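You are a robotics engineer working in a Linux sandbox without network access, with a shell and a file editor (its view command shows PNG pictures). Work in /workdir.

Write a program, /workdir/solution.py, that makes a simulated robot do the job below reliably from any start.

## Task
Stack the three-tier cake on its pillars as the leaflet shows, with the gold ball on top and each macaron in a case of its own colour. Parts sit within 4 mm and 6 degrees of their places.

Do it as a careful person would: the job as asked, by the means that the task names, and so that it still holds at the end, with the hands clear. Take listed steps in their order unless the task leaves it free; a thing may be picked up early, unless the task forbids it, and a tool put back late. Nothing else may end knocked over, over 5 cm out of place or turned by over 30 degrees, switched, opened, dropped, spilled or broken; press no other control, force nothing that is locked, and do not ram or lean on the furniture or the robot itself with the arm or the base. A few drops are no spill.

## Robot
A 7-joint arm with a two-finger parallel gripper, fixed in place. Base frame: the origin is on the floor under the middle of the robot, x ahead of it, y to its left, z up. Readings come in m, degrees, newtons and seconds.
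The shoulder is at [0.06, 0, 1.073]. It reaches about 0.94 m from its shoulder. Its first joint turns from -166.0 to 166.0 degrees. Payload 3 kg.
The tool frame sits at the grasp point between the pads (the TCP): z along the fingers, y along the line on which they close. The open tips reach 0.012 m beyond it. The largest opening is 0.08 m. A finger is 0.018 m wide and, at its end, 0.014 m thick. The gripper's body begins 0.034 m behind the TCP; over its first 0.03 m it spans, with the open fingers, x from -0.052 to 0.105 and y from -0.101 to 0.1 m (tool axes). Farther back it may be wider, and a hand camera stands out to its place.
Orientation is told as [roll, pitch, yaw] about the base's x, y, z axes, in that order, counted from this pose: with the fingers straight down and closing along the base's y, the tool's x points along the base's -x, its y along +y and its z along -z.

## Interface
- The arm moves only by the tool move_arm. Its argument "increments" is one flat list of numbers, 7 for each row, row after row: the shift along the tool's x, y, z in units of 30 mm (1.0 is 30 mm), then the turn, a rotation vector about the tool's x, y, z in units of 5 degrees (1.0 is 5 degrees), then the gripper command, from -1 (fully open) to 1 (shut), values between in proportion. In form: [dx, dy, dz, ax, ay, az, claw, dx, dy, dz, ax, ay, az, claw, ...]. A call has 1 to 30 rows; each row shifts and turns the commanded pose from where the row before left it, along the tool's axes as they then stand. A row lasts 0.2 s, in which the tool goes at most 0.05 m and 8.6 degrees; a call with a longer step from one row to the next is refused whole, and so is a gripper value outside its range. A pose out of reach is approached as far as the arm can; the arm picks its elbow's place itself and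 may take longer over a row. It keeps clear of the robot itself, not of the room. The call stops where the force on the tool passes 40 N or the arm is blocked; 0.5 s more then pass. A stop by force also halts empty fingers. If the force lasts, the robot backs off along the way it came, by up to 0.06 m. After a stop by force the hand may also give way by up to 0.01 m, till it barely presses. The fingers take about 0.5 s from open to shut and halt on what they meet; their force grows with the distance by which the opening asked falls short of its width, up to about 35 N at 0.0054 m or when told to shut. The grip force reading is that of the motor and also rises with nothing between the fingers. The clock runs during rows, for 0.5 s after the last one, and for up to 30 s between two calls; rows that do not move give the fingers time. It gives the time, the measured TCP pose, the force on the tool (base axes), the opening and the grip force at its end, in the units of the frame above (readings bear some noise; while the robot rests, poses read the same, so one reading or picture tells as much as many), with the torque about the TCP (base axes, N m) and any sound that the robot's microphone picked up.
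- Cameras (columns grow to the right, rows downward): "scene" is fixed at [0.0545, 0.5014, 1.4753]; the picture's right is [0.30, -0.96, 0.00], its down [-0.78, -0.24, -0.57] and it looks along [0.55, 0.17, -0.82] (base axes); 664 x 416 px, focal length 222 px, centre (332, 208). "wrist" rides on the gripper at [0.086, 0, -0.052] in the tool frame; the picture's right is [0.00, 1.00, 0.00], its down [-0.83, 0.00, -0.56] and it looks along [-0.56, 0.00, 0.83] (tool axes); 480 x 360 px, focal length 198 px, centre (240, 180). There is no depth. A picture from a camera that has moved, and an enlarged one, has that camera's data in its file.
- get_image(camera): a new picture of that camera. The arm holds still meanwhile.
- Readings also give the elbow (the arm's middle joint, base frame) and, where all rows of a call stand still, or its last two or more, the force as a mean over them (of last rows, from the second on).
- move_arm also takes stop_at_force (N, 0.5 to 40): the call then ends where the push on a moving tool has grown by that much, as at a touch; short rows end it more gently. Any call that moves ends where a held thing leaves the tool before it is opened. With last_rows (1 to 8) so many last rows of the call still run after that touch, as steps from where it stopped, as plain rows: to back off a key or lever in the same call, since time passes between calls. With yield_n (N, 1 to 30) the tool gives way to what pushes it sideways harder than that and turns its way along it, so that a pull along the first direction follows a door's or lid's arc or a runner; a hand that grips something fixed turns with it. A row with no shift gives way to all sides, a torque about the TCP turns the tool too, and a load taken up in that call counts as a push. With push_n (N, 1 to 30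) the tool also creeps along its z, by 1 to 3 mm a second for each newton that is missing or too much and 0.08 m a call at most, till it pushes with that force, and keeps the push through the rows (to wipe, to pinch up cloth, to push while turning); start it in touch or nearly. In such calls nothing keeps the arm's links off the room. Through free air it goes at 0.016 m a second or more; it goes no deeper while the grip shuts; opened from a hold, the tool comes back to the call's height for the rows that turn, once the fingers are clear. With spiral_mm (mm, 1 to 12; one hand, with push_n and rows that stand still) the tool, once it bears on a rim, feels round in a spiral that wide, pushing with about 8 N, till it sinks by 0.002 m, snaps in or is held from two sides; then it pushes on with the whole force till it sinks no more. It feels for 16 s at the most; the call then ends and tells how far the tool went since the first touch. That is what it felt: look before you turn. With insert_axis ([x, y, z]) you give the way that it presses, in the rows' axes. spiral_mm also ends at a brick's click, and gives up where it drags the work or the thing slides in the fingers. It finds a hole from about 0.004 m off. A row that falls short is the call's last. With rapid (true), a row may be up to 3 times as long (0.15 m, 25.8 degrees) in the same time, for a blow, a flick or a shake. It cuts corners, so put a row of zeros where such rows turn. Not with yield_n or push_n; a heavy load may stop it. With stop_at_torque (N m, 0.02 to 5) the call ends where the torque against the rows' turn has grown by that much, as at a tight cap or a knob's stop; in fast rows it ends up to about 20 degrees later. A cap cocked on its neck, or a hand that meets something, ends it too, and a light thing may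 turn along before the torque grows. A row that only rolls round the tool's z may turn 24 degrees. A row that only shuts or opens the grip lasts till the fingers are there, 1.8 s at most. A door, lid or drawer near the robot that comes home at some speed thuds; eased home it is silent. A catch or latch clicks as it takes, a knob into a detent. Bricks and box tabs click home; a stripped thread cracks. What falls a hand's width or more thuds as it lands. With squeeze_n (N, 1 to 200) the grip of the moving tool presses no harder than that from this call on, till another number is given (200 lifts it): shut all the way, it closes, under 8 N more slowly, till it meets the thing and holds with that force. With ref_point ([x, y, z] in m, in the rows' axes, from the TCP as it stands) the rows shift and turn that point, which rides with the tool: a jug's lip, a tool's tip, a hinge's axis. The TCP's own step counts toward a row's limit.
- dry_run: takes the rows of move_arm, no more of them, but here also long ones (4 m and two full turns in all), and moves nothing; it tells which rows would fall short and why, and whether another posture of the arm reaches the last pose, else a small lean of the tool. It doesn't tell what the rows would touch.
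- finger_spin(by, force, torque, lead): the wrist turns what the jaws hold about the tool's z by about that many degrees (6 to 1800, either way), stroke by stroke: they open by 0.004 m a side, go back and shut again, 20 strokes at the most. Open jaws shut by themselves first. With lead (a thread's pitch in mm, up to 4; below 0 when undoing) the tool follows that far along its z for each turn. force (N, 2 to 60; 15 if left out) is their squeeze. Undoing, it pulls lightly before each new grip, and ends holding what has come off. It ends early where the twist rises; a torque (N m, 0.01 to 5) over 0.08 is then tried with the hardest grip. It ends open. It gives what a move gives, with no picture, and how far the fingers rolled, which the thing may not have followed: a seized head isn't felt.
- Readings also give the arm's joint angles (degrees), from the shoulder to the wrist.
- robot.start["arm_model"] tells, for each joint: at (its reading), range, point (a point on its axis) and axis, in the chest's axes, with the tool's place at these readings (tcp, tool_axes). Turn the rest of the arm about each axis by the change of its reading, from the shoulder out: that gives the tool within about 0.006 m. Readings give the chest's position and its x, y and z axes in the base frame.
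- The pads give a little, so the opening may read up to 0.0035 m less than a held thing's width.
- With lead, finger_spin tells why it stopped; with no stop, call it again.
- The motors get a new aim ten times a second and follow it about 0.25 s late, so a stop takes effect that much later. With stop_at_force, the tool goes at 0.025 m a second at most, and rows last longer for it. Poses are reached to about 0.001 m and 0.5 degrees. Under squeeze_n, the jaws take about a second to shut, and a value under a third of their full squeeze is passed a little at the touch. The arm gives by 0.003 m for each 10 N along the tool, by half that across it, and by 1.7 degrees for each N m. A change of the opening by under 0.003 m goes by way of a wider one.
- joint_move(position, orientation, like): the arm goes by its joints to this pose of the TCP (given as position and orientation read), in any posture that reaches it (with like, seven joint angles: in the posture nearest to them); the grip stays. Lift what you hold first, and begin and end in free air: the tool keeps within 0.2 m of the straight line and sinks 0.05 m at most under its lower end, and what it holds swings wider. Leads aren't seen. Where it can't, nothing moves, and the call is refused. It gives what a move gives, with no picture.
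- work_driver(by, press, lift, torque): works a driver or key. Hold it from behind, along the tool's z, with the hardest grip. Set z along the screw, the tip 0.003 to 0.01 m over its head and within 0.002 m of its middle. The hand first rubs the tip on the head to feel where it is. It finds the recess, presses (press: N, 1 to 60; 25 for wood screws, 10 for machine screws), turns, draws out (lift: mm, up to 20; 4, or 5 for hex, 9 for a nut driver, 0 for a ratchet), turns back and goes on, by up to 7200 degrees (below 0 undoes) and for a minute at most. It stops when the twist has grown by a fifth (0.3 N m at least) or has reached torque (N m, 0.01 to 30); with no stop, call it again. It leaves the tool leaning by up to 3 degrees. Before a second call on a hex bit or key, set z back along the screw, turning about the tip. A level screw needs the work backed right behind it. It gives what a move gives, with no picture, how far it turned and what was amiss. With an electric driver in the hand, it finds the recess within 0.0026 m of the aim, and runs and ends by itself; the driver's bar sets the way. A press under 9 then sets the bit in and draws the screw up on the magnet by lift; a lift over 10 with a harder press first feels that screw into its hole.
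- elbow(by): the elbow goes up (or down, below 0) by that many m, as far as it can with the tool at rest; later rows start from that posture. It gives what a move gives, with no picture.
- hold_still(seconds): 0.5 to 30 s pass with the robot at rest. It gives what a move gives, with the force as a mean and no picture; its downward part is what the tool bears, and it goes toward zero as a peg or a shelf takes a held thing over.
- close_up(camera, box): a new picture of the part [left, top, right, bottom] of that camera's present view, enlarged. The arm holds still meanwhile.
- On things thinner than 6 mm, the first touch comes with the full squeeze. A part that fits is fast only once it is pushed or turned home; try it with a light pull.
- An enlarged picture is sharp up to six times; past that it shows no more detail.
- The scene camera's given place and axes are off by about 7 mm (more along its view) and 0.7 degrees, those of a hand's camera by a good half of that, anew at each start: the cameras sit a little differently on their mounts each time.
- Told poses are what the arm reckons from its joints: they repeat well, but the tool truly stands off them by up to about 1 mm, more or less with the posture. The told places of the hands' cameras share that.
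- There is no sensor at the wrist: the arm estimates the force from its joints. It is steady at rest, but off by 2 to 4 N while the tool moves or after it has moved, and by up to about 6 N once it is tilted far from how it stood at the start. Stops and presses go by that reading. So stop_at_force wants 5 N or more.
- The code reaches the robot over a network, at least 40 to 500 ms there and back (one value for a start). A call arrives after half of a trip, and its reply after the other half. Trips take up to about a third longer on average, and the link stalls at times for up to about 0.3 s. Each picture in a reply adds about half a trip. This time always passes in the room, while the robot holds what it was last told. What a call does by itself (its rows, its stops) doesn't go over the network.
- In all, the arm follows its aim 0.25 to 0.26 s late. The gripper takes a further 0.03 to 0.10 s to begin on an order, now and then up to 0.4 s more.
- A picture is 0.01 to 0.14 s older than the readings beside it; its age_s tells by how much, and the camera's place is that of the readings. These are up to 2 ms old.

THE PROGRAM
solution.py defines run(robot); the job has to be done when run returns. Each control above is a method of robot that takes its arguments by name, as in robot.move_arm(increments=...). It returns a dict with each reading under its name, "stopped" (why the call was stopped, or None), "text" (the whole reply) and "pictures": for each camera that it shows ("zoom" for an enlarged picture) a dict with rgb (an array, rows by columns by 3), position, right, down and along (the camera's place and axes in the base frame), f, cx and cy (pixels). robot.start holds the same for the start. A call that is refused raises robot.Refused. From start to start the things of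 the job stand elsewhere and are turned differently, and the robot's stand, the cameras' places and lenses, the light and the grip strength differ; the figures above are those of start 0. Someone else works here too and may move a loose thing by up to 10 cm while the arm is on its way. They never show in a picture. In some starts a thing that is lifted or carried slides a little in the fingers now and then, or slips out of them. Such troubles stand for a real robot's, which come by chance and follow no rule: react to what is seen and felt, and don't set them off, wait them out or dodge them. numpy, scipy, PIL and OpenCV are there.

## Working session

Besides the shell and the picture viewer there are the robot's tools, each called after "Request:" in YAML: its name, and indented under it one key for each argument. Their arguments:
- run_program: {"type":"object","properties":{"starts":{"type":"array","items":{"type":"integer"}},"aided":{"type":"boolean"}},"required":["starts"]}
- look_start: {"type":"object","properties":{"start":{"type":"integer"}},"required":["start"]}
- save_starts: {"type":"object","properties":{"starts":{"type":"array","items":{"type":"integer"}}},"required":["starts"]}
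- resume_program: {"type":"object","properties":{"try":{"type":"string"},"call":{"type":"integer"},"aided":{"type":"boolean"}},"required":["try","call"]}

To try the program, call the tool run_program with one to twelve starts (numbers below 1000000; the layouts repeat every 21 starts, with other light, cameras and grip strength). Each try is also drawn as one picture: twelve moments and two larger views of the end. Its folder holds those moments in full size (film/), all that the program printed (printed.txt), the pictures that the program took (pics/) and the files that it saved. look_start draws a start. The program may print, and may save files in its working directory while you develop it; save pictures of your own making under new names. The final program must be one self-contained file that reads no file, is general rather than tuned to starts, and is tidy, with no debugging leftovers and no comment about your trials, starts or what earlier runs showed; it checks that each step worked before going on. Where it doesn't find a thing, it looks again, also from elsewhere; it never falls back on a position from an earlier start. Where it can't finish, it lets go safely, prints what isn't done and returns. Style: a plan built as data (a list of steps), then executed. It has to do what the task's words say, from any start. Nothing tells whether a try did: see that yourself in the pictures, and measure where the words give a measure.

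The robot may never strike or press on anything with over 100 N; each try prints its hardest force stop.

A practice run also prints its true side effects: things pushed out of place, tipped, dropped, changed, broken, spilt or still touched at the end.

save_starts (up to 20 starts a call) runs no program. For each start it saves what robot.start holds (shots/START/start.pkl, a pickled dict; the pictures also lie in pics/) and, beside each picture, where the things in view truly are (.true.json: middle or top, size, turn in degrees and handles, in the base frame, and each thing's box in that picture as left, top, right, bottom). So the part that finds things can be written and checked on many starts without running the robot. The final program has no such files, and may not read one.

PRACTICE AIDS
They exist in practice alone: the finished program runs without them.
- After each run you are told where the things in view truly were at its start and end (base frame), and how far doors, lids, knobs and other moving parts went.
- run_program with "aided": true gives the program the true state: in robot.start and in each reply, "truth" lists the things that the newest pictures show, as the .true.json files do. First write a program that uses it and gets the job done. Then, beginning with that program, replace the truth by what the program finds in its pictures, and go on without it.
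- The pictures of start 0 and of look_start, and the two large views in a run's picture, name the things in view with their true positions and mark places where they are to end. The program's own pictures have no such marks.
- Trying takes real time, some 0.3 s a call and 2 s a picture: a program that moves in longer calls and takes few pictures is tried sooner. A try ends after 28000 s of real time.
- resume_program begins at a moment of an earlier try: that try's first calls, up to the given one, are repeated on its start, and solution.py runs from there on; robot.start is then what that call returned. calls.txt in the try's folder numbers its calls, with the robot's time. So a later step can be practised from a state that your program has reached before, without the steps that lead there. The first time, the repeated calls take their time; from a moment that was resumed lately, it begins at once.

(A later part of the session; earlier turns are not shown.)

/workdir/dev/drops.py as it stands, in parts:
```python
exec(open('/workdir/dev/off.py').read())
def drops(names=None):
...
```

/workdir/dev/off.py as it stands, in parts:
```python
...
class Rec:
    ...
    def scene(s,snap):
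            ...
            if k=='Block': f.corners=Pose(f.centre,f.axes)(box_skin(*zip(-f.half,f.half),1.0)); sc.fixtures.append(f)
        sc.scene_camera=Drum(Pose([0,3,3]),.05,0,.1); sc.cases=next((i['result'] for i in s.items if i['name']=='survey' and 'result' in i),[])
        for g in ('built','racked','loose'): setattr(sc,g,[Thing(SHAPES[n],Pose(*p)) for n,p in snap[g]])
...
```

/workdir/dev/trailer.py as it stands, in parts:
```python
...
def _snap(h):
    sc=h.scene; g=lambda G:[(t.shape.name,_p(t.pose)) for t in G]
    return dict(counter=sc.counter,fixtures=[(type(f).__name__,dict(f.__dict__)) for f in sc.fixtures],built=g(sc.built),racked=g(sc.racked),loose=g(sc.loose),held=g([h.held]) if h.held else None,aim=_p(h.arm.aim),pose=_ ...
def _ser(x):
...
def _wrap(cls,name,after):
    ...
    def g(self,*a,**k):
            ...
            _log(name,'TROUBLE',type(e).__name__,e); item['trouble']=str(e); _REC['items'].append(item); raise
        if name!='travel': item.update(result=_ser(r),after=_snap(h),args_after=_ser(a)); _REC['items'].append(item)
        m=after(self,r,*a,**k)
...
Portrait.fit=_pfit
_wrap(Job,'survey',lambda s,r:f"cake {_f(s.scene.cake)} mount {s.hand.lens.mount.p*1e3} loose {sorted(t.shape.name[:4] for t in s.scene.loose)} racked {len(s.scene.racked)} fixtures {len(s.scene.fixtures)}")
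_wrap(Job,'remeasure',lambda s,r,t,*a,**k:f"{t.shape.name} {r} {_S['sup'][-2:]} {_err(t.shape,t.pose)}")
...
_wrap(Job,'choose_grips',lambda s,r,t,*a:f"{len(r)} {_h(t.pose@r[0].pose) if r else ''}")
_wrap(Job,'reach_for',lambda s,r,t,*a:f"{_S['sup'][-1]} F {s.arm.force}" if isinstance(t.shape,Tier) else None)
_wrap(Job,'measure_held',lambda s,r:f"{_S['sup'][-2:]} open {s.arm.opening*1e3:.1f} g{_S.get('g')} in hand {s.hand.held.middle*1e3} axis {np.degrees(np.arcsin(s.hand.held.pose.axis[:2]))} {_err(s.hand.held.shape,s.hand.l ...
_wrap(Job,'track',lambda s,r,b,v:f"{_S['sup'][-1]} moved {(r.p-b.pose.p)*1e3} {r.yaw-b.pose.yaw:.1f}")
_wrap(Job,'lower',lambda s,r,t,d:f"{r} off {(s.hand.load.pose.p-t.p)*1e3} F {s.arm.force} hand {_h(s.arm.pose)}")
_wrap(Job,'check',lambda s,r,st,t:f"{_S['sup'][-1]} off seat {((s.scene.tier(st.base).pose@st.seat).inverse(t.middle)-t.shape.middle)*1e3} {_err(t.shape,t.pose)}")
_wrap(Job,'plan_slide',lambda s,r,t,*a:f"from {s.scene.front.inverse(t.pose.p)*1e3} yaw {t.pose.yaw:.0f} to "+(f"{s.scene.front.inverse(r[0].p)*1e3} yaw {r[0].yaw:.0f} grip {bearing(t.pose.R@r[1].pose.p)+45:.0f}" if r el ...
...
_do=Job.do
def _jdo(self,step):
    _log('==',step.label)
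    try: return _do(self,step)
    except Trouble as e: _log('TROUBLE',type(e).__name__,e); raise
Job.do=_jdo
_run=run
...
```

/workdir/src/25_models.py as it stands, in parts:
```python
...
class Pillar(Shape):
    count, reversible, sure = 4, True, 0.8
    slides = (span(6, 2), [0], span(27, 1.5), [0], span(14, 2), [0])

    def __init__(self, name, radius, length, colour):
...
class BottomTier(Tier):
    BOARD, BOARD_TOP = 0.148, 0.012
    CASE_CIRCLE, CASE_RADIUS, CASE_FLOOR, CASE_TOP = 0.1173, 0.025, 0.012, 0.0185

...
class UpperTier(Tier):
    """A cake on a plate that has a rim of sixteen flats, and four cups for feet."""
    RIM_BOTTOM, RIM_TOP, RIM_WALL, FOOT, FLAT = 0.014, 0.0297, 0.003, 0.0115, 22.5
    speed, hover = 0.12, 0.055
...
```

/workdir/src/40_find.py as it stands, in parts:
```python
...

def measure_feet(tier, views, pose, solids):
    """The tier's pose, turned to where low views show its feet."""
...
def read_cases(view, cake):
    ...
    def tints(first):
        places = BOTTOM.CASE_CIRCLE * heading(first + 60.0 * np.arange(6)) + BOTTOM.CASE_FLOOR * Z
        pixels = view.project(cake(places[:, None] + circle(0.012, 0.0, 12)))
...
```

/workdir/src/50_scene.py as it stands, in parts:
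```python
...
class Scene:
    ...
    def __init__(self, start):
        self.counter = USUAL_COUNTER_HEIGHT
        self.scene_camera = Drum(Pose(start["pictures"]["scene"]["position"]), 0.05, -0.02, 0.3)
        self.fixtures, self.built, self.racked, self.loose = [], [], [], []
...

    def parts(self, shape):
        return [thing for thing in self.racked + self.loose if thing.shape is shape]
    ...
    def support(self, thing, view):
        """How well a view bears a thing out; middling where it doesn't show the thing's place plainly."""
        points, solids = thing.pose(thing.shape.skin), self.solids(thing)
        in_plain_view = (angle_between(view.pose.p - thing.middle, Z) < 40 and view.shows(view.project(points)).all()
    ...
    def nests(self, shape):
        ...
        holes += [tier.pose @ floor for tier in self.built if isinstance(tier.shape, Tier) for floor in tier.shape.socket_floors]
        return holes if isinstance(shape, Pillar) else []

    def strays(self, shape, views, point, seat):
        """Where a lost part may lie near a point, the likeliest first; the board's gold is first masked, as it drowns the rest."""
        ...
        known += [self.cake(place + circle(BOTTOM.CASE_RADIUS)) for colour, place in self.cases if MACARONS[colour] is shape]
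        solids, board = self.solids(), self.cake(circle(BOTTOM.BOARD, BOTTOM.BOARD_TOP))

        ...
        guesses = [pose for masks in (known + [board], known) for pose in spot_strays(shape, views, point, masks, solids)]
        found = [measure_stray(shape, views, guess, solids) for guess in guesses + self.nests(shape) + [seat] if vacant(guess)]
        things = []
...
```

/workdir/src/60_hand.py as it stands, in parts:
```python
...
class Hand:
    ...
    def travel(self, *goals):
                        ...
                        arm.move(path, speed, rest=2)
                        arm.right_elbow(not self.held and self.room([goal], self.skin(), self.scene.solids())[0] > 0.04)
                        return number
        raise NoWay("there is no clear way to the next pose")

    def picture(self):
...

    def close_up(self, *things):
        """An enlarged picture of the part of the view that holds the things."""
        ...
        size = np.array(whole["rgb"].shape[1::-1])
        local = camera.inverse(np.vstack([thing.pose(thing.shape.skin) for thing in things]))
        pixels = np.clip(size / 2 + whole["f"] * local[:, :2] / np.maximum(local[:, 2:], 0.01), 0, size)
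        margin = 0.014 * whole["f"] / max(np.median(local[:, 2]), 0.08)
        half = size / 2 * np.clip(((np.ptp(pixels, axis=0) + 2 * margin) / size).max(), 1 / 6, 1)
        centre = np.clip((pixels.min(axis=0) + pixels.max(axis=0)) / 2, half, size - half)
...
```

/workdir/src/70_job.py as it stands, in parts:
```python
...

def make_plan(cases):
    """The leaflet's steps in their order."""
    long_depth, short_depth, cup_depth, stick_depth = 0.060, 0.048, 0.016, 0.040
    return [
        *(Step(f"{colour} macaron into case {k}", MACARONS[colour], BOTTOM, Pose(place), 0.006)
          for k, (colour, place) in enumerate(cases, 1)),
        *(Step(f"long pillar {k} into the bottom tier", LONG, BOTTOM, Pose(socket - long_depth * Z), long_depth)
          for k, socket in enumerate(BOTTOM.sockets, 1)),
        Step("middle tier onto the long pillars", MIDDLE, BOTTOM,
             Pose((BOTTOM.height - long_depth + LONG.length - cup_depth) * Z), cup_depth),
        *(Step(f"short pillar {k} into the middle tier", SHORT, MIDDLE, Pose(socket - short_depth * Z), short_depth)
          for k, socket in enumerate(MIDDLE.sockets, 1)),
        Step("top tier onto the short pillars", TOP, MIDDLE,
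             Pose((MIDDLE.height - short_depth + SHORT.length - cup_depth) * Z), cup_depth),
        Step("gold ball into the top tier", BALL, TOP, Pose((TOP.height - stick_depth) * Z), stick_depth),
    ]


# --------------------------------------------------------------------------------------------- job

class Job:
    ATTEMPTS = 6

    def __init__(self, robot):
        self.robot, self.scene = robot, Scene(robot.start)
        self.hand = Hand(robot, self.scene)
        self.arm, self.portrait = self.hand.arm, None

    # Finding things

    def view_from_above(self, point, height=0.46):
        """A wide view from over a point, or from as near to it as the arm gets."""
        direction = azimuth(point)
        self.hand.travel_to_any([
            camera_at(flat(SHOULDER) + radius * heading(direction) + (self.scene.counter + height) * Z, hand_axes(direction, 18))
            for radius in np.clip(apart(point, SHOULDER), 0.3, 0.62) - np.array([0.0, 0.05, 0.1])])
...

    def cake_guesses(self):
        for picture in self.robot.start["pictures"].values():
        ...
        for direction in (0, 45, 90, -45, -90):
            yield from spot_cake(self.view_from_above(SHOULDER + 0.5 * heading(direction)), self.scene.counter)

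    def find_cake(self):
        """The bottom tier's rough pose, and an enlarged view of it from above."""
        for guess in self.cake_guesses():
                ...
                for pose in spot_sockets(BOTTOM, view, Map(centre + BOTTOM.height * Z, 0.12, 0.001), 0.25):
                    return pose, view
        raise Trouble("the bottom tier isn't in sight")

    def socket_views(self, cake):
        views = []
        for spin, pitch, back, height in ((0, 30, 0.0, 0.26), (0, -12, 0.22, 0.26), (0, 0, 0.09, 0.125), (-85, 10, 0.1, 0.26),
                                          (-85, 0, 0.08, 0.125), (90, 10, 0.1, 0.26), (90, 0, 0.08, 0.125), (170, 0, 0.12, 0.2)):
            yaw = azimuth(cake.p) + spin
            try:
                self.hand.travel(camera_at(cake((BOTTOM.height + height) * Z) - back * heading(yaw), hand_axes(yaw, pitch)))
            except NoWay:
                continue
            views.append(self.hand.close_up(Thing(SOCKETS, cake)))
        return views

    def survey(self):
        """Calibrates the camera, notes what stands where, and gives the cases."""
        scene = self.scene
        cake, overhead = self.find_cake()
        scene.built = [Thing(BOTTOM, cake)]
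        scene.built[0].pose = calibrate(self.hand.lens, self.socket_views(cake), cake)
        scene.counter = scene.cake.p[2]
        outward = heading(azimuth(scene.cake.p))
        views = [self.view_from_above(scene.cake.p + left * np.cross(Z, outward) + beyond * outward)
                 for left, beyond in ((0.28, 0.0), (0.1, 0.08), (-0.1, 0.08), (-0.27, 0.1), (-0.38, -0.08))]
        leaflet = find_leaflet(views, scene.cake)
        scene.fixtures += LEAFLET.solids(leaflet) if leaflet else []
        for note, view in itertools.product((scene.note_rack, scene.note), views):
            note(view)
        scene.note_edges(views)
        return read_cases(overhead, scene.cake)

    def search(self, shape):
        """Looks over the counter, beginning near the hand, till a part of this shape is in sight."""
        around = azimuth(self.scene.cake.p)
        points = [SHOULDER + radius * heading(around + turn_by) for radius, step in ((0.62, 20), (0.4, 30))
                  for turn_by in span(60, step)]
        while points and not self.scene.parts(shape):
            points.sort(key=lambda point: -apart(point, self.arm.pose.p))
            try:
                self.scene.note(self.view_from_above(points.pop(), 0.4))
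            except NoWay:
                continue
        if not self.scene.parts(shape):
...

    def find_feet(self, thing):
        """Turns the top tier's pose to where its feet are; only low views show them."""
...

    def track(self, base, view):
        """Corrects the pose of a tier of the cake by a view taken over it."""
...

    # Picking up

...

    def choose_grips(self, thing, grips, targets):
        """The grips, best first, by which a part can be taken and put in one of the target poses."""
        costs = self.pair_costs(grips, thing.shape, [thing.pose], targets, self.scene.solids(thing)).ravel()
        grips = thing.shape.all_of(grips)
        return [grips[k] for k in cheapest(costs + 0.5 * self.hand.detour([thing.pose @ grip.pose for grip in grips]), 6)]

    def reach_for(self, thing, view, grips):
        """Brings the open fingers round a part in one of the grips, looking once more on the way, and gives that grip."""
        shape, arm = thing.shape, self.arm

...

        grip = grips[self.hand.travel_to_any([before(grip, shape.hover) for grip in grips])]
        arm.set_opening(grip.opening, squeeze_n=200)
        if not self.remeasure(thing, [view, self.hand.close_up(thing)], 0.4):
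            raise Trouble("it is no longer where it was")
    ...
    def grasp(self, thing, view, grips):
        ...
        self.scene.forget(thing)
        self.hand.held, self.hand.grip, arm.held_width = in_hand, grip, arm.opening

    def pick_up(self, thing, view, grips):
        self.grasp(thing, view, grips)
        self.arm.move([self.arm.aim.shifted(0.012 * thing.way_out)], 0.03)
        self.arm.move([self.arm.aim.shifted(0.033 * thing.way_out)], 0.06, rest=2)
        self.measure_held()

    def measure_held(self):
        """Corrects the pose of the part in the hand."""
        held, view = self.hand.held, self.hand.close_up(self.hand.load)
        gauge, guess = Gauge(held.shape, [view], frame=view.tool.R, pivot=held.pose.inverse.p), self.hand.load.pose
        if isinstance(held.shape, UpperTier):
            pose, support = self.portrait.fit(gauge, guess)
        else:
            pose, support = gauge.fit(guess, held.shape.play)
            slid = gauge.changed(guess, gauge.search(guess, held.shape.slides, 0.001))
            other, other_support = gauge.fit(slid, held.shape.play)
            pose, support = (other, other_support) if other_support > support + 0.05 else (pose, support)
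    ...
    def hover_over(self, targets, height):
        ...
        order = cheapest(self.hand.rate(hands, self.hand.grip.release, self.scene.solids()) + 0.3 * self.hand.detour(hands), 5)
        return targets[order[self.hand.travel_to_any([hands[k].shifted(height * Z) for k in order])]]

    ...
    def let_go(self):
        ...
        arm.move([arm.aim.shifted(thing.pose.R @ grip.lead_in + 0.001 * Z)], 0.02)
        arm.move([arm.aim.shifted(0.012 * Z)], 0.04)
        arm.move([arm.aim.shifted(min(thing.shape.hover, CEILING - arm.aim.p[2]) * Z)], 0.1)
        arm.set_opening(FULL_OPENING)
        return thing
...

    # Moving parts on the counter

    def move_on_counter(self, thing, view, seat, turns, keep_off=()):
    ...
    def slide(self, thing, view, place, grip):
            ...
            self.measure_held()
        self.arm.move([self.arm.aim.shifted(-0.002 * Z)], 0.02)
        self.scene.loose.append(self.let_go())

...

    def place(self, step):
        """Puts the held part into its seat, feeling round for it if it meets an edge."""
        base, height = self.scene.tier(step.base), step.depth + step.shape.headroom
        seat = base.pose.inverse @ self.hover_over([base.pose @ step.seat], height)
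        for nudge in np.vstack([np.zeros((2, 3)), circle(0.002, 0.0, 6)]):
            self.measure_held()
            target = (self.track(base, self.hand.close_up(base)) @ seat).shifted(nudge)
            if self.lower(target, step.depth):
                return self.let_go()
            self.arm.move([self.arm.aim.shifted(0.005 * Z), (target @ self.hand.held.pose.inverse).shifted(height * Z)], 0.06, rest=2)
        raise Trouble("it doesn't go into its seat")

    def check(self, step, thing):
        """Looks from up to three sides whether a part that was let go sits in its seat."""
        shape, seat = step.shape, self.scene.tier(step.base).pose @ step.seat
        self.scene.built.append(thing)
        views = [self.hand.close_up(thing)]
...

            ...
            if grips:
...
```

```bash
cd /workdir && cat > dev/t_held.py <<'EOF'
exec(open('/workdir/dev/off.py').read())
np.set_printoptions(precision=1)
rows=[]
for d in sorted(glob.glob('runs/017_start*')):
    R=Rec(d); offs=[]
    for it in R.items:
        if it['name']=='check' and 'pillar' in it['args'][1][1] and 'after' in it:
            th=R.un(it['args_after'][1],it['after']); t=R.true(it['after']['pic'],th.shape,th.middle); offs.append(th.middle-t['centre'])
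    if not offs: continue
    off=np.median(offs,0); first=None
    for it in R.items:
        if it['name']=='grasp' and 'after' in it: first=it['after']['held'][0]; k=0
        if it['name']=='measure_held' and 'after' in it and 'pillar' in first[0]:
            k+=1
            if k!=2: continue
            sn=it['before']; v=R.view(it['after']['pic'],sn); h=Thing(SHAPES[first[0]],Pose(*first[1])); tool=Pose(*sn['pose']); g=tool@h.pose; t=R.true(it['after']['pic'],h.shape,g(h.shape.middle))
            G=Gauge(h.shape,[v],frame=v.tool.R,pivot=h.pose.inverse.p); xh=unit(flat(tool.R[:,0]))
            def e(p): q=p(h.shape.middle)-t['centre']-off; return [q@xh*1e3,q[2]*1e3]
            row=[*e(g),*e(tool@Pose(*it['after']['held'][0][1]))]
            for play in ((1,1,2,1,1.5,1),(.1,1,2,1,1.5,1),(.1,1,2,1,.1,1),(.02,1,2,1,.02,1)):
                p,s=G.fit(g,play); p2,s2=G.fit(G.changed(g,G.search(g,([0],[0],span(27,1.5),[0],[0],[0]),.001)),play)
                row+=e(p2 if s2>s+.05 else p)
            rows.append(row); print(d[-1],h.shape.name[:5],int(angle_between(tool.axis,-Z)),t['tilt'],np.array(row))
print(np.sqrt(np.mean(np.square(rows),0)))
EOF
OMP_NUM_THREADS=1 python3 dev/t_held.py
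```

```text
0 long  0 0 [ 0.5 -0.6  0.9 -0.1  0.9 -0.1  0.6 -0.3  0.6 -0.2  0.5 -0.3]
0 long  0 0 [ 0.4 -0.7  0.1 -0.6  0.1 -0.7  0.2 -0.6  0.3 -0.6  0.4 -0.6]
0 long  0 0 [-0.6 -0.1 -0.2 -0.2 -0.4 -0.3 -0.6 -0.4 -0.6 -0.4 -0.6 -0.4]
0 long  0 0 [-0.1 -0.1  0.2  0.1  0.   0.  -0.1 -0.  -0.1 -0.  -0.1 -0. ]
0 short 0 1 [-0.2  0.4 -0.2  0.  -0.8 -0.3  0.   0.2 -0.2  0.2 -0.2  0.2]
0 short 0 1 [-0.3 -0.7 -1.  -1.  -1.1 -1.  -0.2 -0.5 -0.3 -0.5 -0.3 -0.5]
0 short 0 0 [-0.5 -0.1 -0.9 -0.2 -0.7  0.  -0.4  0.2 -0.5  0.3 -0.5  0.3]
0 short 0 0 [-0.3  0.  -5.4 -1.8 -1.5 -0.8 -0.3 -0.2 -0.3 -0.2 -0.3 -0.2]
1 long  0 0 [ 0.5  0.4  1.5  0.4  1.4  0.4  0.7 -0.   0.5 -0.   0.5 -0. ]
1 long  0 0 [ 0.7 -0.4  1.2 -0.1  1.  -0.3  0.6 -0.4  0.7 -0.4  0.7 -0.4]
1 long  0 0 [ 0.3 -0.2  1.3  0.3  1.1  0.2  0.4 -0.2  0.3 -0.2  0.3 -0.2]
1 long  0 1 [1.  0.9 2.1 0.6 1.9 0.6 1.6 0.4 1.1 0.4 1.  0.4]
1 long  0 0 [3.8 1.3 2.  0.9 2.2 1.  2.4 1.2 3.7 1.1 3.8 1.1]
1 short 4 4 [-2.2  9.9 -3.5 -1.2 -2.7  9.  -2.2  9.3 -2.3 10.  -2.3 10. ]
1 short 0 1 [ 0.8  0.9 -1.6 -0.8 -0.6 -0.5  0.8  0.   0.8  0.   0.8  0. ]
1 short 0 0 [-0.1 -0.4 -1.9 -1.6 -1.4 -1.3 -0.2 -0.7 -0.1 -0.7 -0.1 -0.6]
1 short 1 1 [ 1.5 -0.6 -1.6 -1.1 -0.7 -0.6  0.5  0.   1.4 -0.   1.5 -0. ]
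3 long  0 0 [ 0.2  0.1  0.8  0.   0.9  0.   0.2 -0.3  0.2 -0.3  0.2 -0.3]
3 long  0 0 [-0.1 -0.1 -0.  -0.3 -0.1 -0.4  0.  -0.3 -0.  -0.3 -0.1 -0.3]
3 long  15 0 [2.  1.  1.1 0.  1.2 0.1 1.5 0.5 2.2 0.4 2.2 0.4]
4 long  0 0 [ 0.8 -0.1  0.9  0.4  0.9  0.4  0.5  0.1  0.8  0.1  0.8  0.1]
4 long  1 0 [ 0.7 -0.   0.1 -0.   0.1 -0.   0.3  0.1  0.6  0.1  0.7  0.1]
4 long  15 0 [ 1.6  1.1  0.5 -0.1  0.5 -0.   1.2  0.9  1.6  0.9  1.6  0.9]
4 long  15 0 [ 1.5  0.7 -0.   1.3 -0.   1.4  0.6  2.1  1.1  2.1  1.1  2.1]
4 short 0 1 [-0.4 -0.1 -1.4 -1.1 -0.9 -0.8 -0.4 -0.4 -0.4 -0.4 -0.4 -0.4]
4 short 0 0 [-0.3  0.8 -0.1  0.1  0.2  0.3 -0.1  0.1 -0.3  0.1 -0.3  0.1]
4 short 0 0 [ 1.2  0.5  0.2 -0.4 -0.   0.4  0.4  0.7  1.1  0.6  1.2  0.6]
4 short 14 1 [ 2.2 -0.2  0.  -0.4  0.2 -0.1  1.5  1.5  1.6  1.5  1.7  1.5]
7 long  0 1 [ 0.1  0.2  0.1 -0.3  0.  -0.4  0.1 -0.4  0.1 -0.4  0.1 -0.4]
7 long  0 1 [ 0.1 -0.2 -0.9 -0.4 -1.  -0.5 -0.5 -0.1  0.  -0.2  0.1 -0.2]
7 long  0 0 [ 0.4 -0.  -0.3 -0.  -0.6 -0.2 -0.1  0.   0.3  0.   0.4  0. ]
7 long  0 1 [-0.9 -1.6  0.  -0.9 -0.2 -1.1 -0.8 -1.4 -0.8 -1.4 -0.9 -1.4]
7 short 0 1 [-0.9  0.3 -2.2 -0.7 -2.1 -0.6 -1.   0.  -0.9  0.  -0.9  0. ]
7 short 0 0 [ 0.4 -0.8 -1.4 -1.5 -0.8 -1.2  0.1 -0.7  0.3 -0.7  0.4 -0.7]
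7 short 1 1 [ 0.9  0.8 -0.3 -0.7 -0.1 -0.5  0.4 -0.2  0.8 -0.3  0.9 -0.3]
7 short 1 3 [-0.8 -0.8 -2.4 -0.7 -1.7 -0.6 -1.  -0.2 -0.8 -0.2 -0.8 -0.2]
9 long  0 0 [0.9 0.4 1.4 0.4 1.4 0.3 1.  0.1 0.9 0.2 0.9 0.1]
9 long  0 0 [0.9 0.9 0.3 0.2 0.3 0.3 0.6 0.4 0.9 0.4 0.9 0.4]
9 long  0 0 [ 1.7 12.   1.4  0.4  1.4  0.5  1.3  0.4  1.9  0.3  1.8  0.3]
9 long  0 1 [1.8 0.6 1.3 0.6 1.3 0.7 1.7 0.9 1.8 0.9 1.8 0.9]
[1.1 2.5 1.5 0.7 1.1 1.5 0.9 1.6 1.1 1.7 1.1 1.7]
```

```bash
cd /workdir && cat > /tmp/e.py <<'EOF'
exec(open('/workdir/dev/ed.py').read())
sub('25','''    slides = (span(6, 2), [0], span(27, 1.5), [0], span(14, 2), [0])
''','''    play, slides = (0.15, 1, 2, 1, 1.5, 1), ([0], [0], span(27, 1.5), [0], span(14, 2), [0])
''')
sub('50','def strays(self, shape, views, point, seat):','def strays(self, shape, views, point):')
sub('50','self.nests(shape) + [seat] if','self.nests(shape) if')
sub('50','return holes if isinstance(shape, Pillar) else []','return [] if isinstance(shape, Tier) else holes')
sub('60','''                        arm.right_elbow(not self.held and self.room([goal], self.skin(), self.scene.solids())[0] > 0.04)
                        return number
        raise NoWay("there is no clear way to the next pose")
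''','''                        self.settle()
                        return number
        raise NoWay("there is no clear way to the next pose")

    def settle(self):
        self.arm.right_elbow(not self.held and self.room([self.arm.aim], self.skin(), self.scene.solids())[0] > 0.04)

    def rise(self, height, speed=0.06):
        self.arm.move([self.arm.aim.shifted(min(height, CEILING - self.arm.aim.p[2]) * Z)], speed)
''')
between('60','    def close_up(self','        camera = ','''    def close_up(self, thing, margin=0.014):
        """An enlarged picture of the part of the view that holds a thing."""
''')
sub('60','np.vstack([thing.pose(thing.shape.skin) for thing in things])','thing.pose(thing.shape.skin)')
sub('60','        margin = 0.014 * whole["f"]','        border = margin * whole["f"]')
sub('60','+ 2 * margin) / size','+ 2 * border) / size')
between('70','def make_plan(','# ------------------------------------------------------------------------------------------- job'[:2]+'-'*40,'''def make_plan(cases):
    """The leaflet's steps in their order; the sockets far from the robot are filled first."""
    def storey(base, pillar, tier):
        pillars = [Step(f"{pillar.name} {k} into the {base.name}", pillar, base, base.socket_floors[socket], base.socket_depth)
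                   for k, socket in enumerate((0, 1, 3, 2), 1)]
        height = base.height - base.socket_depth + pillar.length - tier.CUP_DEPTH
        return pillars + [Step(f"{tier.name} onto the {pillar.name}s", tier, base, Pose(height * Z), tier.CUP_DEPTH)]

    return [
        *(Step(f"{colour} macaron into case {k}", MACARONS[colour], BOTTOM, Pose(place), BOTTOM.CASE_DEPTH)
          for k, (colour, place) in enumerate(cases, 1)),
        *storey(BOTTOM, LONG, MIDDLE),
        *storey(MIDDLE, SHORT, TOP),
        Step("gold ball into the top tier", BALL, TOP, TOP.socket_floors[0], TOP.socket_depth),
    ]


''')
sub('25','CASE_CIRCLE, CASE_RADIUS, CASE_FLOOR, CASE_TOP = 0.1173, 0.025, 0.012, 0.0185','CASE_CIRCLE, CASE_RADIUS, CASE_DEPTH = 0.1173, 0.025, 0.006')
sub('40','BOTTOM.CASE_FLOOR','BOTTOM.BOARD_TOP')
sub('25','RIM_BOTTOM, RIM_TOP, RIM_WALL, FOOT, FLAT = 0.014, 0.0297, 0.003, 0.0115, 22.5','RIM_BOTTOM, RIM_TOP, RIM_WALL, FLAT, FOOT, CUP_DEPTH = 0.014, 0.0297, 0.003, 22.5, 0.0115, 0.016')
between('70','class Job:','    def cake_guesses','''class Job:
    ATTEMPTS = 7
    NUDGES = 1e-3 * np.array([(0, 0, 0), (2, 0, 0), (-2, 0, 0), (0, 2, 0), (0, -2, 0), (4, 0, 0), (-4, 0, 0)])

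    def __init__(self, robot):
        self.robot, self.scene = robot, Scene(robot.start)
        self.hand = Hand(robot, self.scene)
        self.arm, self.portrait, self.failures = self.hand.arm, None, 0

    def seat(self, step):
        return self.scene.tier(step.base).pose @ step.seat

    # Finding things

''')
s=open('/workdir/src/70_job.py').read().replace('self.view_from_above','self.hand.view_from_above').replace('self.hand.travel_to_any([before(grip, shape.hover) for grip in grips])','self.hand.travel(*(before(grip, shape.hover) for grip in grips))').replace('self.hand.travel_to_any([hands[k].shifted(height * Z) for k in order])','self.hand.travel(*(hands[k].shifted(height * Z) for k in order))'); open('/workdir/src/70_job.py','w').write(s)
sub('70','''        """The bottom tier's rough pose, and an enlarged view of it from above."""''','''        """The bottom tier's rough pose, with its first socket the farthest, and an enlarged view of it from above."""''')
sub('70','''                    return pose, view
''','''                    return max(BOTTOM.variants(pose), key=lambda variant: apart(variant(X), SHOULDER)), view
''')
between('70','    def socket_views','    def find_feet','''    def socket_views(self, cake):
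        views = []
        for side, pitch, back, height in ((0, 30, 0.0, 0.26), (0, -12, 0.22, 0.26), (0, 0, 0.09, 0.125), (-85, 10, 0.1, 0.26),
                                          (-85, 0, 0.08, 0.125), (90, 10, 0.1, 0.26), (90, 0, 0.08, 0.125), (170, 0, 0.12, 0.2)):
            yaw = azimuth(cake.p) + side
            with suppress(NoWay):
                self.hand.travel(camera_at(cake((BOTTOM.height + height) * Z) - back * heading(yaw), hand_axes(yaw, pitch)))
                views.append(self.hand.close_up(Thing(SOCKETS, cake)))
        return views

    def survey(self):
        """Calibrates the camera and notes what stands where."""
        scene, self.hand.lens.mount = self.scene, Pose()
        cake, overhead = self.find_cake()
        scene.built = [Thing(BOTTOM, cake)]
        scene.built[0].pose = calibrate(self.hand.lens, self.socket_views(cake), cake)
        scene.counter, scene.cases = scene.cake.p[2], read_cases(overhead, scene.cake)
        outward, height = heading(azimuth(scene.cake.p)), 0.46 - 0.03 * (self.failures % 3)
        views = [self.hand.view_from_above(scene.cake.p + left * np.cross(Z, outward) + beyond * outward, height)
                 for left, beyond in ((0.28, 0.0), (0.1, 0.08), (-0.1, 0.08), (-0.27, 0.1), (-0.38, -0.08))]
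        leaflet = find_leaflet(views, scene.cake)
        scene.fixtures = LEAFLET.solids(leaflet) if leaflet else []
        for note, view in itertools.product((scene.note_rack, scene.note), views):
            note(view)
        scene.note_edges(views)

    def search(self, shape):
        """Looks over the counter, beginning under the hand, till all parts of a shape are accounted for."""
        scene, here = self.scene, flat(self.arm.pose.p) + self.scene.counter * Z
        for point in [here] + sorted(scene.districts(), key=lambda district: apart(district, here)):
            if not scene.missing(shape):
                return
            sides = azimuth(point) + np.array([60, 180, 300]) + 40 * self.failures
            views = [self.hand.view_from_above(point + offset, 0.42) for offset in 0.12 * heading(sides)]
            for view in views:
                scene.note(view)
            for thing in scene.strays(shape, views, point) if scene.missing(shape) else []:
                if scene.missing(shape):
                    scene.loose.append(thing)
                    self.examine(thing)

    def examine(self, thing):
        """Measures a part in an odd pose from two sides and gives the last view, or forgets it if it isn't there."""
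        views, solids = [], self.scene.solids(thing)
        with suppress(NoWay):
            for slant in (18.0, 35.0):
                self.hand.look_at(thing, 0.16 + thing.shape.size, slant, views[-1].pose.p if views else None)
                views.append(self.hand.close_up(thing, 0.04))
            thing.pose, support = measure_stray(thing.shape, views, thing.pose, solids, 3)
            if support > thing.shape.sure:
                return views[-1]
        return self.scene.forget(thing)

    def remeasure(self, thing, views, least):
        """Corrects a loose part's pose, and tells whether the last view shows so much of it there."""
        solids = self.scene.solids(thing)
        pose, _ = measure_loose(thing.shape, views, thing.pose, solids, 0.0045)
        if Gauge(thing.shape, views[-1:], solids).fit(pose, (1, 1, 1, 1, 1, 1), (0.0012,))[1] < least:
            return False
        thing.pose = pose
        return True

    def locate(self, shape):
        """A part of this shape, measured from close by, and the view of it; one that lies in the way comes first."""
        scene = self.scene
        for _ in range(5):
            self.search(shape)
            if not scene.parts(shape):
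                break
            guess = min(scene.parts(shape), key=lambda thing: (
                thing in scene.racked, apart(thing.middle, scene.cake.p) > BOTTOM.BOARD, apart(thing.middle, SHOULDER)))
            self.hand.look_at(guess, 0.16 + shape.size)
            scene.note(self.hand.picture())
            for thing in [thing for thing in scene.parts(shape) if apart(thing.middle, guess.middle) < 0.012]:
                view = self.hand.close_up(thing)
                view = view if self.remeasure(thing, [view], shape.sure) else self.examine(thing)
                if view:
                    if shape is TOP:
                        self.find_feet(thing)
                    return thing, view
        raise Trouble(f"no {shape.name} is in sight")

''')
sub('50','''    def parts(self''','''    def districts(self):
        """Points spread over the part of the counter that is within reach."""
        points = [self.front([self.front.inverse(self.cake.p)[0] + along, inward, 0.0]) for along in span(0.9, 0.3) for inward in (0.15, 0.42)]
        return [point for point in points if apart(point, SHOULDER) < 0.85 and self.side.inverse(point)[1] > 0]

    def parts(self''')
between('70','    def track(self','    # Picking up','''    def track(self, base):
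        """The pose of a tier of the cake, seen from over it; where the whole cake has been moved, that is noted."""
        solids = self.scene.solids(base) + self.hand.load.solids
        pose, support = Gauge(base.shape, [self.hand.close_up(base)], solids).fit(base.pose, (2.5, 2.5, 0.5, 0.2, 0.2, 1.0))
        if support > 0.45:
            return pose
        gauge = Gauge(BOTTOM, [self.hand.view_from_above(self.scene.cake.p, 0.42)])
        rough = gauge.changed(self.scene.cake, gauge.search(self.scene.cake, (span(120, 4), span(120, 4), [0], [0], [0], [0]), 0.004))
        start = gauge.search(rough, (span(6, 2), span(6, 2), [0], [0], [0], span(44, 2)), 0.0015)
        pose, support = gauge.fit(rough, (10, 10, 0, 0, 0, 40), start=start)
        if support > 0.45 and apart(pose.p, self.scene.cake.p) > 0.003:
            self.scene.carry(self.scene.built, pose)
        raise Trouble(f"the {base.shape.name} isn't clear where it was")

''')
between('70','    def choose_grips','    def reach_for','''    def choose_grips(self, thing, grips, targets):
        """The grips, best first, by which a part can be taken and put in one of the targets; after failures, others get their turn."""
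        costs = self.pair_costs(grips, thing.shape, [thing.pose], targets, self.scene.solids(thing)).ravel()
        grips = thing.shape.all_of(grips)
        costs += 0.5 * self.hand.detour([thing.pose @ grip.pose for grip in grips])
        costs += np.random.default_rng(self.failures).uniform(0, max(self.failures - 1, 0), len(costs))
        return [grips[k] for k in cheapest(costs, 6)]

''')
sub('70','[view, self.hand.close_up(thing)], 0.4):','[view, self.hand.close_up(thing)], 0.7 * shape.sure):')
between('70','    def pick_up','        if isinstance(held.shape, UpperTier):','''    def pick_up(self, thing, view, grips):
        """Takes a part and lifts it till it is clear of any hole."""
        self.grasp(thing, view, grips)
        lifts = np.outer(np.arange(0.045, 0.08, 0.01), thing.way_out)
        clear = clearance(thing.pose(thing.shape.skin) + lifts[:, None], self.scene.solids()) > 0.008
        start = self.arm.aim
        self.arm.move([start.shifted(0.012 * thing.way_out)], 0.03)
        self.arm.move([start.shifted(lifts[clear.argmax()])], 0.06, rest=2)
        self.measure_held()

    def measure_held(self):
        """Corrects the pose of the part in the hand; a pillar slides along its own axis."""
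        held, guess, view = self.hand.held, self.hand.load.pose, self.hand.close_up(self.hand.load)
        along = np.copysign(1, guess.axis @ view.tool.axis) * guess.axis if isinstance(held.shape, Pillar) else view.tool.axis
        gauge = Gauge(held.shape, [view], frame=swing(view.tool.axis, along) @ view.tool.R, pivot=held.pose.inverse.p)
''')
sub('70','''        arm.move([arm.aim.shifted(0.012 * Z)], 0.04)
        arm.move([arm.aim.shifted(min(thing.shape.hover, CEILING - arm.aim.p[2]) * Z)], 0.1)
''','''        self.hand.rise(0.012, 0.04)
        self.hand.rise(thing.shape.hover, 0.1)
''')
sub('70','''        self.arm.move([self.arm.aim.shifted(-0.002 * Z)], 0.02)
''','''        self.hand.rise(-0.002, 0.02)
''')
between('70','    def place(self',None,'''    def place(self, step):
        """Puts the held part into its seat, feeling round for it if it meets an edge."""
        base, height = self.scene.tier(step.base), step.depth + step.shape.headroom
        seat = base.pose.inverse @ self.hover_over([self.seat(step)], height)
        for nudge in self.NUDGES @ turn(Z, bearing(self.arm.aim.R[:, 0])).T:
            self.measure_held()
            target = (self.track(base) @ seat).shifted(nudge)
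            if self.lower(target, step.depth):
                self.let_go()
                return
            self.arm.move([self.arm.aim.shifted(0.005 * Z), (target @ self.hand.held.pose.inverse).shifted(height * Z)], 0.06, rest=2)
        raise Trouble("it doesn't go into its seat")

    def sits(self, step, thing, distance, lean):
        """Whether a part is so near its seat; a seated ball's stick is hidden, and so is its lean."""
        off = np.linalg.norm(self.seat(step).inverse(thing.middle) - step.shape.middle)
        return off < distance and abs(wrap(thing.pose.lean, 180 if step.shape.reversible else 360)) < (45 if step.shape is BALL else lean)

    def inspect(self, step):
        """Looks from up to three sides whether the part sits in its seat; if so, it counts as built."""
        shape, thing = step.shape, Thing(step.shape, self.seat(step))
        self.scene.loose.append(thing)
        views, solids = [self.hand.close_up(thing, 0.025)], self.scene.solids(thing)
        for _ in range(2):
            self.hand.look_at(thing, 0.14 + shape.size, 45.0, views[-1].pose.p)
            views.append(self.hand.close_up(thing, 0.025))
            gauge = Gauge(shape, views, solids)
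            thing.pose, support = gauge.fit(self.seat(step), (3, 3, 3, 3, 3, 2))
            if shape is BALL:
                thing.pose = max([thing.pose] + shape.lookalikes(thing.pose), key=lambda pose: stick_contrast(gauge, pose))
            if support > 0.8 * shape.sure and self.sits(step, thing, 0.0036, 5.0):
                self.scene.forget(thing)
                self.scene.built.append(thing)
                return
        raise Trouble("it doesn't sit right")

    def fetch(self, step):
        """Picks a part up in a grip that can seat it, unless it lies in its seat; where there is no such grip, it is moved first."""
        for _ in range(5):
            thing, view = self.locate(step.shape)
            if self.sits(step, thing, 0.0028, 3.5):
                return self.scene.forget(thing)
            grips = self.choose_grips(thing, step.shape.grips, [self.seat(step)])
            if grips:
                return self.pick_up(thing, view, grips)
            if step.shape is MIDDLE:
                self.bring_to_edge(thing, view, self.seat(step))
            else:
                self.move_on_counter(thing, view, self.seat(step), range(0, 360, 30))
        raise Trouble("there is no way to grip it")

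    # Carrying out the plan

    def do(self, step):
        if self.hand.held and (self.hand.held.shape is not step.shape or self.failures % 2 == 0):
            self.set_aside()
        if not self.hand.held:
            self.fetch(step)
        if self.hand.held:
            self.place(step)
        self.inspect(step)

    def recover(self, trouble):
        """Gets the hand clear of whatever it was at."""
        if isinstance(trouble, Slipped):
            self.hand.held, self.arm.held_width = None, 0.0
        if self.hand.held:
            self.hand.rise(0.02)
        else:
            self.arm.set_opening(self.arm.opening + 0.004)
            self.hand.rise(0.06)
            self.arm.set_opening(FULL_OPENING)
        self.hand.settle()

    def attempt(self, label, action, *arguments):
        """Tries an action till it works, and tells whether it did."""
        trouble = None
        for self.failures in range(self.ATTEMPTS):
            try:
                if trouble:
                    self.recover(trouble)
                action(*arguments)
                return True
            except (Trouble, self.robot.Refused) as reason:
                print(f"{label}: {reason}")
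                trouble = reason
        with suppress(Trouble, self.robot.Refused):
            self.recover(trouble)
        return False

    def withdraw(self):
        """Puts down whatever is still held and takes the hand away from the cake."""
        if self.hand.held:
            self.set_aside()
        self.hand.travel(*(Pose(flat(SHOULDER) + 0.3 * heading(yaw) + 1.08 * Z, hand_axes(yaw)) for yaw in (0, -30, 30)))


def run(robot):
    job = Job(robot)
    plan = make_plan(job.scene.cases) if job.attempt("survey", job.survey) else None
    while plan and job.attempt(plan[0].label, job.do, plan[0]):
        plan.pop(0)
    job.attempt("withdrawing", job.withdraw)
    if plan is None:
        print("Nothing is done: the things on the counter weren't found.")
    else:
        print("Not done: " + "; ".join(step.label for step in plan) if plan else "The cake is stacked.")
''')
sub('70','''    # Moving parts on the counter
''','''    def set_aside(self):
        """Leaves the held part on a free spot of the counter."""
        load = self.hand.load
        self.put_down([upright(spot, yaw) @ load.shape.resting for spot in self.scene.free_spots(load) for yaw in range(0, 360, 45)])

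    # Moving parts on the counter
''')
EOF
python3 /tmp/e.py; cat /tmp/time.txt; grep -c OK /tmp/o.txt; grep -v "OK .*rank \[0\]" /tmp/o.txt
```

```text
0
```

```bash
cd /workdir && cat > /tmp/e.py <<'EOF'
exec(open('/workdir/dev/ed.py').read())
sub('70','''            if shape is BALL:
                thing.pose = max([thing.pose] + shape.lookalikes(thing.pose), key=lambda pose: stick_contrast(gauge, pose))
''','''            if shape is BALL:
                thing.pose = find_stick(gauge, thing.pose)
''')
sub('40','def measure_feet(','''def find_stick(gauge, pose):
    """The ball's pose, turned to where its stick shows clearly, if it does anywhere."""
    rival = max(BALL.lookalikes(pose), key=gauge.contrast)
    return rival if gauge.contrast(rival) - gauge.contrast(pose) > 12 * len(gauge.views) else pose


def measure_feet(''')
sub('70','''        """Leaves the held part on a free spot of the counter."""
        load = self.hand.load
        self.put_down([upright(spot, yaw) @ load.shape.resting for spot in self.scene.free_spots(load) for yaw in range(0, 360, 45)])
''','''        """Leaves the held part on a free spot of the counter, or a tier where it was taken."""
        shape = self.hand.held.shape
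        rests = [spin(yaw) @ shape.resting for yaw in range(0, 360, 45)] + [Pose()] * isinstance(shape, Pillar)
        places = [Pose(spot) @ rest for spot in self.scene.free_spots(self.hand.load) for rest in rests]
        self.put_down([self.taken_from] if isinstance(shape, Tier) else places)
''')
sub('70','self.arm, self.portrait, self.failures = self.hand.arm, None, 0','self.arm, self.portrait, self.taken_from, self.failures = self.hand.arm, None, None, 0')
sub('70','''self.hand.held, self.hand.grip, arm.held_width = in_hand, grip, arm.opening''','''self.hand.held, self.hand.grip, arm.held_width, self.taken_from = in_hand, grip, arm.opening, thing.pose''')
sub('70','''            self.arm.set_opening(self.arm.opening + 0.004)
''','''            self.arm.set_opening(self.arm.opening + 0.007)
            if angle_between(self.arm.aim.axis, -Z) > 80:
                self.arm.move([self.arm.aim @ Pose(-0.035 * Z)], 0.03)
''')
sub('70','''        return self.scene.forget(thing)

    def remeasure''','''        self.scene.forget(thing)
        return None

    def remeasure''')
sub('70','''                return self.scene.forget(thing)
            grips = self.choose_grips(thing, step.shape.grips, [self.seat(step)])
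            if grips:
                return self.pick_up(thing, view, grips)
''','''                self.scene.forget(thing)
                return
            grips = self.choose_grips(thing, step.shape.grips, [self.seat(step)])
            if grips:
                self.pick_up(thing, view, grips)
                return
''')
t='dev/trailer.py'
sub(t,' F {s.arm.force}" if','" if')
sub(t,' F {s.arm.force} hand',' hand')
sub(t,'lambda s,r,b,v:','lambda s,r,b:')
sub(t,'''_wrap(Job,'check',lambda s,r,st,t:f"{_S['sup'][-1]} off seat {((s.scene.tier(st.base).pose@st.seat).inverse(t.middle)-t.shape.middle)*1e3} {_err(t.shape,t.pose)}")''',
'''_wrap(Job,'inspect',lambda s,r,st:f"{_S['sup'][-1]} off seat {(s.seat(st).inverse(s.scene.built[-1].middle)-st.shape.middle)*1e3} {_err(st.shape,s.scene.built[-1].pose)}")
_wrap(Job,'examine',lambda s,r,t:f"{t.shape.name} {bool(r)} {max(_S['sup'][-5:])} at {s.scene.front.inverse(t.middle)*1e3} {_err(t.shape,t.pose)}")
_st=Scene.strays
def _strays(s,shape,views,point):
    r=_st(s,shape,views,point); _log('strays',shape.name,'near',s.front.inverse(point)*1e3,[s.front.inverse(t.middle)*1e3 for t in r],'truth',[(s.front.inverse(t['centre'])*1e3,t['tilt']) for t in _S.get('now',[]) if t['name']==shape.name.replace('gold ','chocolate ')]); return r
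Scene.strays=_strays''')
sub(t,'''f"cake {_f(s.scene.cake)}''','''f"cake {_f(s.scene.cake)} at {s.scene.front.inverse(s.scene.cake.p)*1e3}''')
sub(t,"return dict(counter=sc.counter,","return dict(counter=sc.counter,cases=sc.cases,")
sub('dev/off.py',"sc.cases=next(","sc.cases=snap.get('cases') or next(")
sub(t,'''def _jdo(self,step):
    _log('==',step.label)''','''def _jdo(self,step):
    _log('==',step.label,self.failures)''')
sub(t,'''    except Trouble as e: _log('TROUBLE',type(e).__name__,e); raise
Job.do''','''    except Exception as e: _log('TROUBLE',type(e).__name__,e); raise
Job.do''')
EOF
python3 /tmp/e.py; sleep 420; cat /tmp/time.txt; grep -c OK /tmp/o.txt; grep -v "OK .*rank \[0\]" /tmp/o.txt
```

```text
0
```

```bash
cd /workdir && for i in $(seq 57); do [ -s /tmp/time.txt ] && break; sleep 10; done; cat /tmp/time.txt; grep -c OK /tmp/o.txt; grep -v "OK .*rank \[0\]" /tmp/o.txt; ps aux | grep t_stray | head -4 | cut -c1-120
```

```text
real	17m27.744s
user	28m29.846s
sys	2m47.500s
56
 3 21.3  long p z  8 t 90 OK  3 rank [0, 1] close 0.99 0.0mm 0d 38s
 6 21.6  long p z 85 t  0 OK  3 rank [0, 1] close 0.93 0.0mm 0d 47s
 7 21.7  short  z  7 t 91 BAD 4 rank [] 41s
 8 21.8  short  z 57 t 19 OK  4 rank [2] close 0.92 0.0mm 0d 42s
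 9 21.9  short  z 52 t  0 OK  4 rank [1] close 0.95 1.0mm 1d 41s
10 21.10 short  z 46 t  0 OK  4 rank [1] close 0.96 0.0mm 0d 40s
30 26.10 short  z 13 t 80 BAD 4 rank [] 45s
32 27.0  yellow z 21 t 90 OK  4 rank [2] close 1.00 0.3mm 0d 29s
34 27.4  long p z 21 t 75 OK  4 rank [0, 2] close 1.00 0.0mm 0d 41s
37 27.7  short  z 75 t  3 OK  4 rank [1] close 0.96 0.0mm 0d 43s
40 27.10 short  z 59 t  0 BAD 4 rank [] 36s
42 29.0  yellow z 24 t  1 OK  4 rank [1] close 0.99 0.6mm 1d 30s
43 29.1  pink m z 12 t  1 OK  3 rank [1] close 1.00 0.2mm 0d 18s
45 29.3  long p z 80 t 90 OK  4 rank [1] close 0.98 0.0mm 0d 37s
49 30.0  yellow z 24 t179 OK  4 rank [3] close 0.98 1.2mm 6d 20s
54 30.7  short  z 51 t  5 OK  4 rank [1] close 0.96 0.1mm 0d 29s
55 30.8  short  z 18 t 74 OK  4 rank [1] close 0.99 0.0mm 0d 29s
agent     7853  0.0  0.0   4320  2632 ?        S    15:59   0:00 grep t_stray
```

```bash
cd /workdir && cat > dev/t_grips.py <<'EOF'
exec(open('/workdir/dev/drops.py').read())
import multiprocessing as mp
def one(k):
    tag,R,it=ALL[k]; sn=it['before']; job=mk(R,sn,0); sc=job.scene=job.hand.scene=scene_for(k); shape=SHAPES[it['shape']]; tp=TP[tag]
    tp=min(shape.variants(tp),key=lambda v:v.lean).unspun
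    th=Thing(shape,tp); sc.loose.append(th); seat=Pose(*it['seat']); out=[]
    job.locate=lambda sh:(th,None)
    def pk(t,v,g):
        out.append(f'grips {len(g)}')
        if not g: raise Trouble('NO GRIP')
    def pd(pl): th.pose=pl[0]; out.append('moved')
    job.pick_up=pk; job.put_down=pd; job.seat=lambda s:seat
    try: job.fetch(Step('',shape,BOTTOM,Pose(),0))
    except Trouble as e: out.append(str(e))
    return f"{k:2d} {shape.name[:6]:6s} at {sc.front.inverse(tp(shape.middle))*1e3} t{tp.lean:3.0f} room {clearance(tp(shape.skin),sc.solids(th))*1e3:.0f} "+' '.join(out)
if __name__=='__main__':
    with mp.Pool(2) as P: res=P.map(one,[int(a) for a in sys.argv[1:]] or range(len(ALL)),1)
    print('\n'.join(r for r in res if not r.endswith(' grips 6') or 'moved' in r))
EOF
OMP_NUM_THREADS=1 python3 dev/t_grips.py; OMP_NUM_THREADS=1 python3 dev/t_plan.py 2>&1 | cut -c1-200
```

```text
 3 long p at [217. 386.   8.] t 90 room 18 grips 0 NO GRIP
 4 long p at [145. 366.   8.] t 90 room 6 grips 1 moved grips 3
 7 short  at [129. 310.   7.] t 89 room -2 grips 0 NO GRIP
13 long p at [171. 326.   7.] t 89 room 4 grips 4 moved grips 3
16 long p at [287. 287.   9.] t 90 room 2 grips 6 moved grips 3
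19 short  at [319. 315.  25.] t 62 room 2 grips 6 moved grips 2
21 gold b at [428. 111.  14.] t 76 room 60 grips 6 moved grips 3
25 long p at [162. 182.   7.] t 90 room -0 grips 0 NO GRIP
27 short  at [155. 307.   7.] t 90 room -0 grips 1 moved grips 3
29 short  at [251. 162.  12.] t 90 room 45 grips 1
30 short  at [155. 282.  13.] t 80 room -1 grips 1 moved grips 3
31 gold b at [287. 199.  15.] t 76 room 9 grips 6 moved grips 2
32 yellow at [ 78. 353.  21.] t 90 room 15 grips 0 NO GRIP
34 long p at [ 93. 298.  21.] t 75 room -1 grips 6 moved grips 2
41 gold b at [189. 363.  13.] t180 room 31 grips 0 NO GRIP
45 long p at [ -2. 248.  80.] t 90 room -1 grips 1
47 long p at [311. 302.  38.] t 90 room -1 grips 0 NO GRIP
48 gold b at [-20. 412.  14.] t 78 room 20 grips 6 moved grips 2
50 long p at [ 21. 234.  67.] t  0 room -29 
52 long p at [  0. 209.  80.] t 90 room 0 grips 1
55 short  at [148. 227.  18.] t 74 room 4 grips 6 moved grips 3
58 gold b at [463. 124.  16.] t 76 room -1 grips 6 moved grips 2
0 mid [-350.   69.] top [-297. -124.] grips 6 top ->[552. -85.] drag -93 to [-275. -154.] turn -8 q [136. -61.  21.] grips 4 3
   ball [396. -14.] grips 6 gold->[552. -85.] grips 2 1
1 mid [-263.   79.] top [-378.  -88.] grips 6 top ->[-431. -134.] drag -99 to [-234. -153.] turn 0 q [137. -69.  18.] grips 2 3
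   ball [ 458. -101.] grips 6 gold->[544. -92.] grips 2 1
2 mid [-284.   54.] top [-254. -131.] grips 6 top ->[552. -57.] drag -82 to [-208. -154.] turn -15 q [132. -58.  22.] grips 4 3
   ball [218.  35.] grips 6 gold->[544. -49.] grips 3 1
3 mid [-272.   58.] top [-298. -128.] grips 6 top ->[-424.  184.] drag -137 to [-362. -154.] turn 15 q [139. -58.  23.] grips 2 3
   ball [168. 230.] grips 5 gold->[-276.  -35.] grips 3 1
4 mid [-334.   80.] top [-365. -103.] grips 6 top ->[559. -92.] drag -124 to [-290. -153.] turn 8 q [138. -58.  23.] grips 2 3
   ball [312. -44.] grips 3 0
5 mid [-331.   64.] top [-331. -122.] grips 6 top ->[544. -92.] drag -93 to [-256. -154.] turn 0 q [140. -73.  17.] grips 2 4
   ball [349.  19.] grips 6 gold->[544. -78.] grips 2 1
6 mid [-259.   69.] top [-355. -106.] grips 6 top ->[552. -85.] drag -121 to [-319. -153.] turn 8 q [135. -57.  23.] grips 2 3
   ball [326. 233.] grips 6 gold->[-269.  -85.] grips 3 1
7 mid [-308.   85.] top [-286. -101.] grips 6 top ->[544. -92.] drag -120 to [-293. -154.] turn 8 q [139. -62.  21.] grips 2 3
   ball [259. 290.] grips 4 gold->[-269.  -85.] grips 3 1
8 mid [-342.   79.] top [-295.  -95.] grips 6 top ->[559. -78.] drag -102 to [-237. -154.] turn 8 q [142. -75.  17.] grips 2 3
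   ball [323. 247.] grips 6 gold->[559. -78.] grips 2 1
9 mid [-298.   80.] top [-250. -135.] grips 6 top ->[530. -92.] drag -98 to [-283. -155.] turn 0 q [124. -51.  23.] grips 4 4
   ball [378.  22.] grips 6 gold->[523. -85.] grips 3 2
```

```bash
cd /workdir && dev/build.sh dev/trailer.py && python3 -m pyflakes solution.py 2>/dev/null | head
```

```text
2211 solution.py
```

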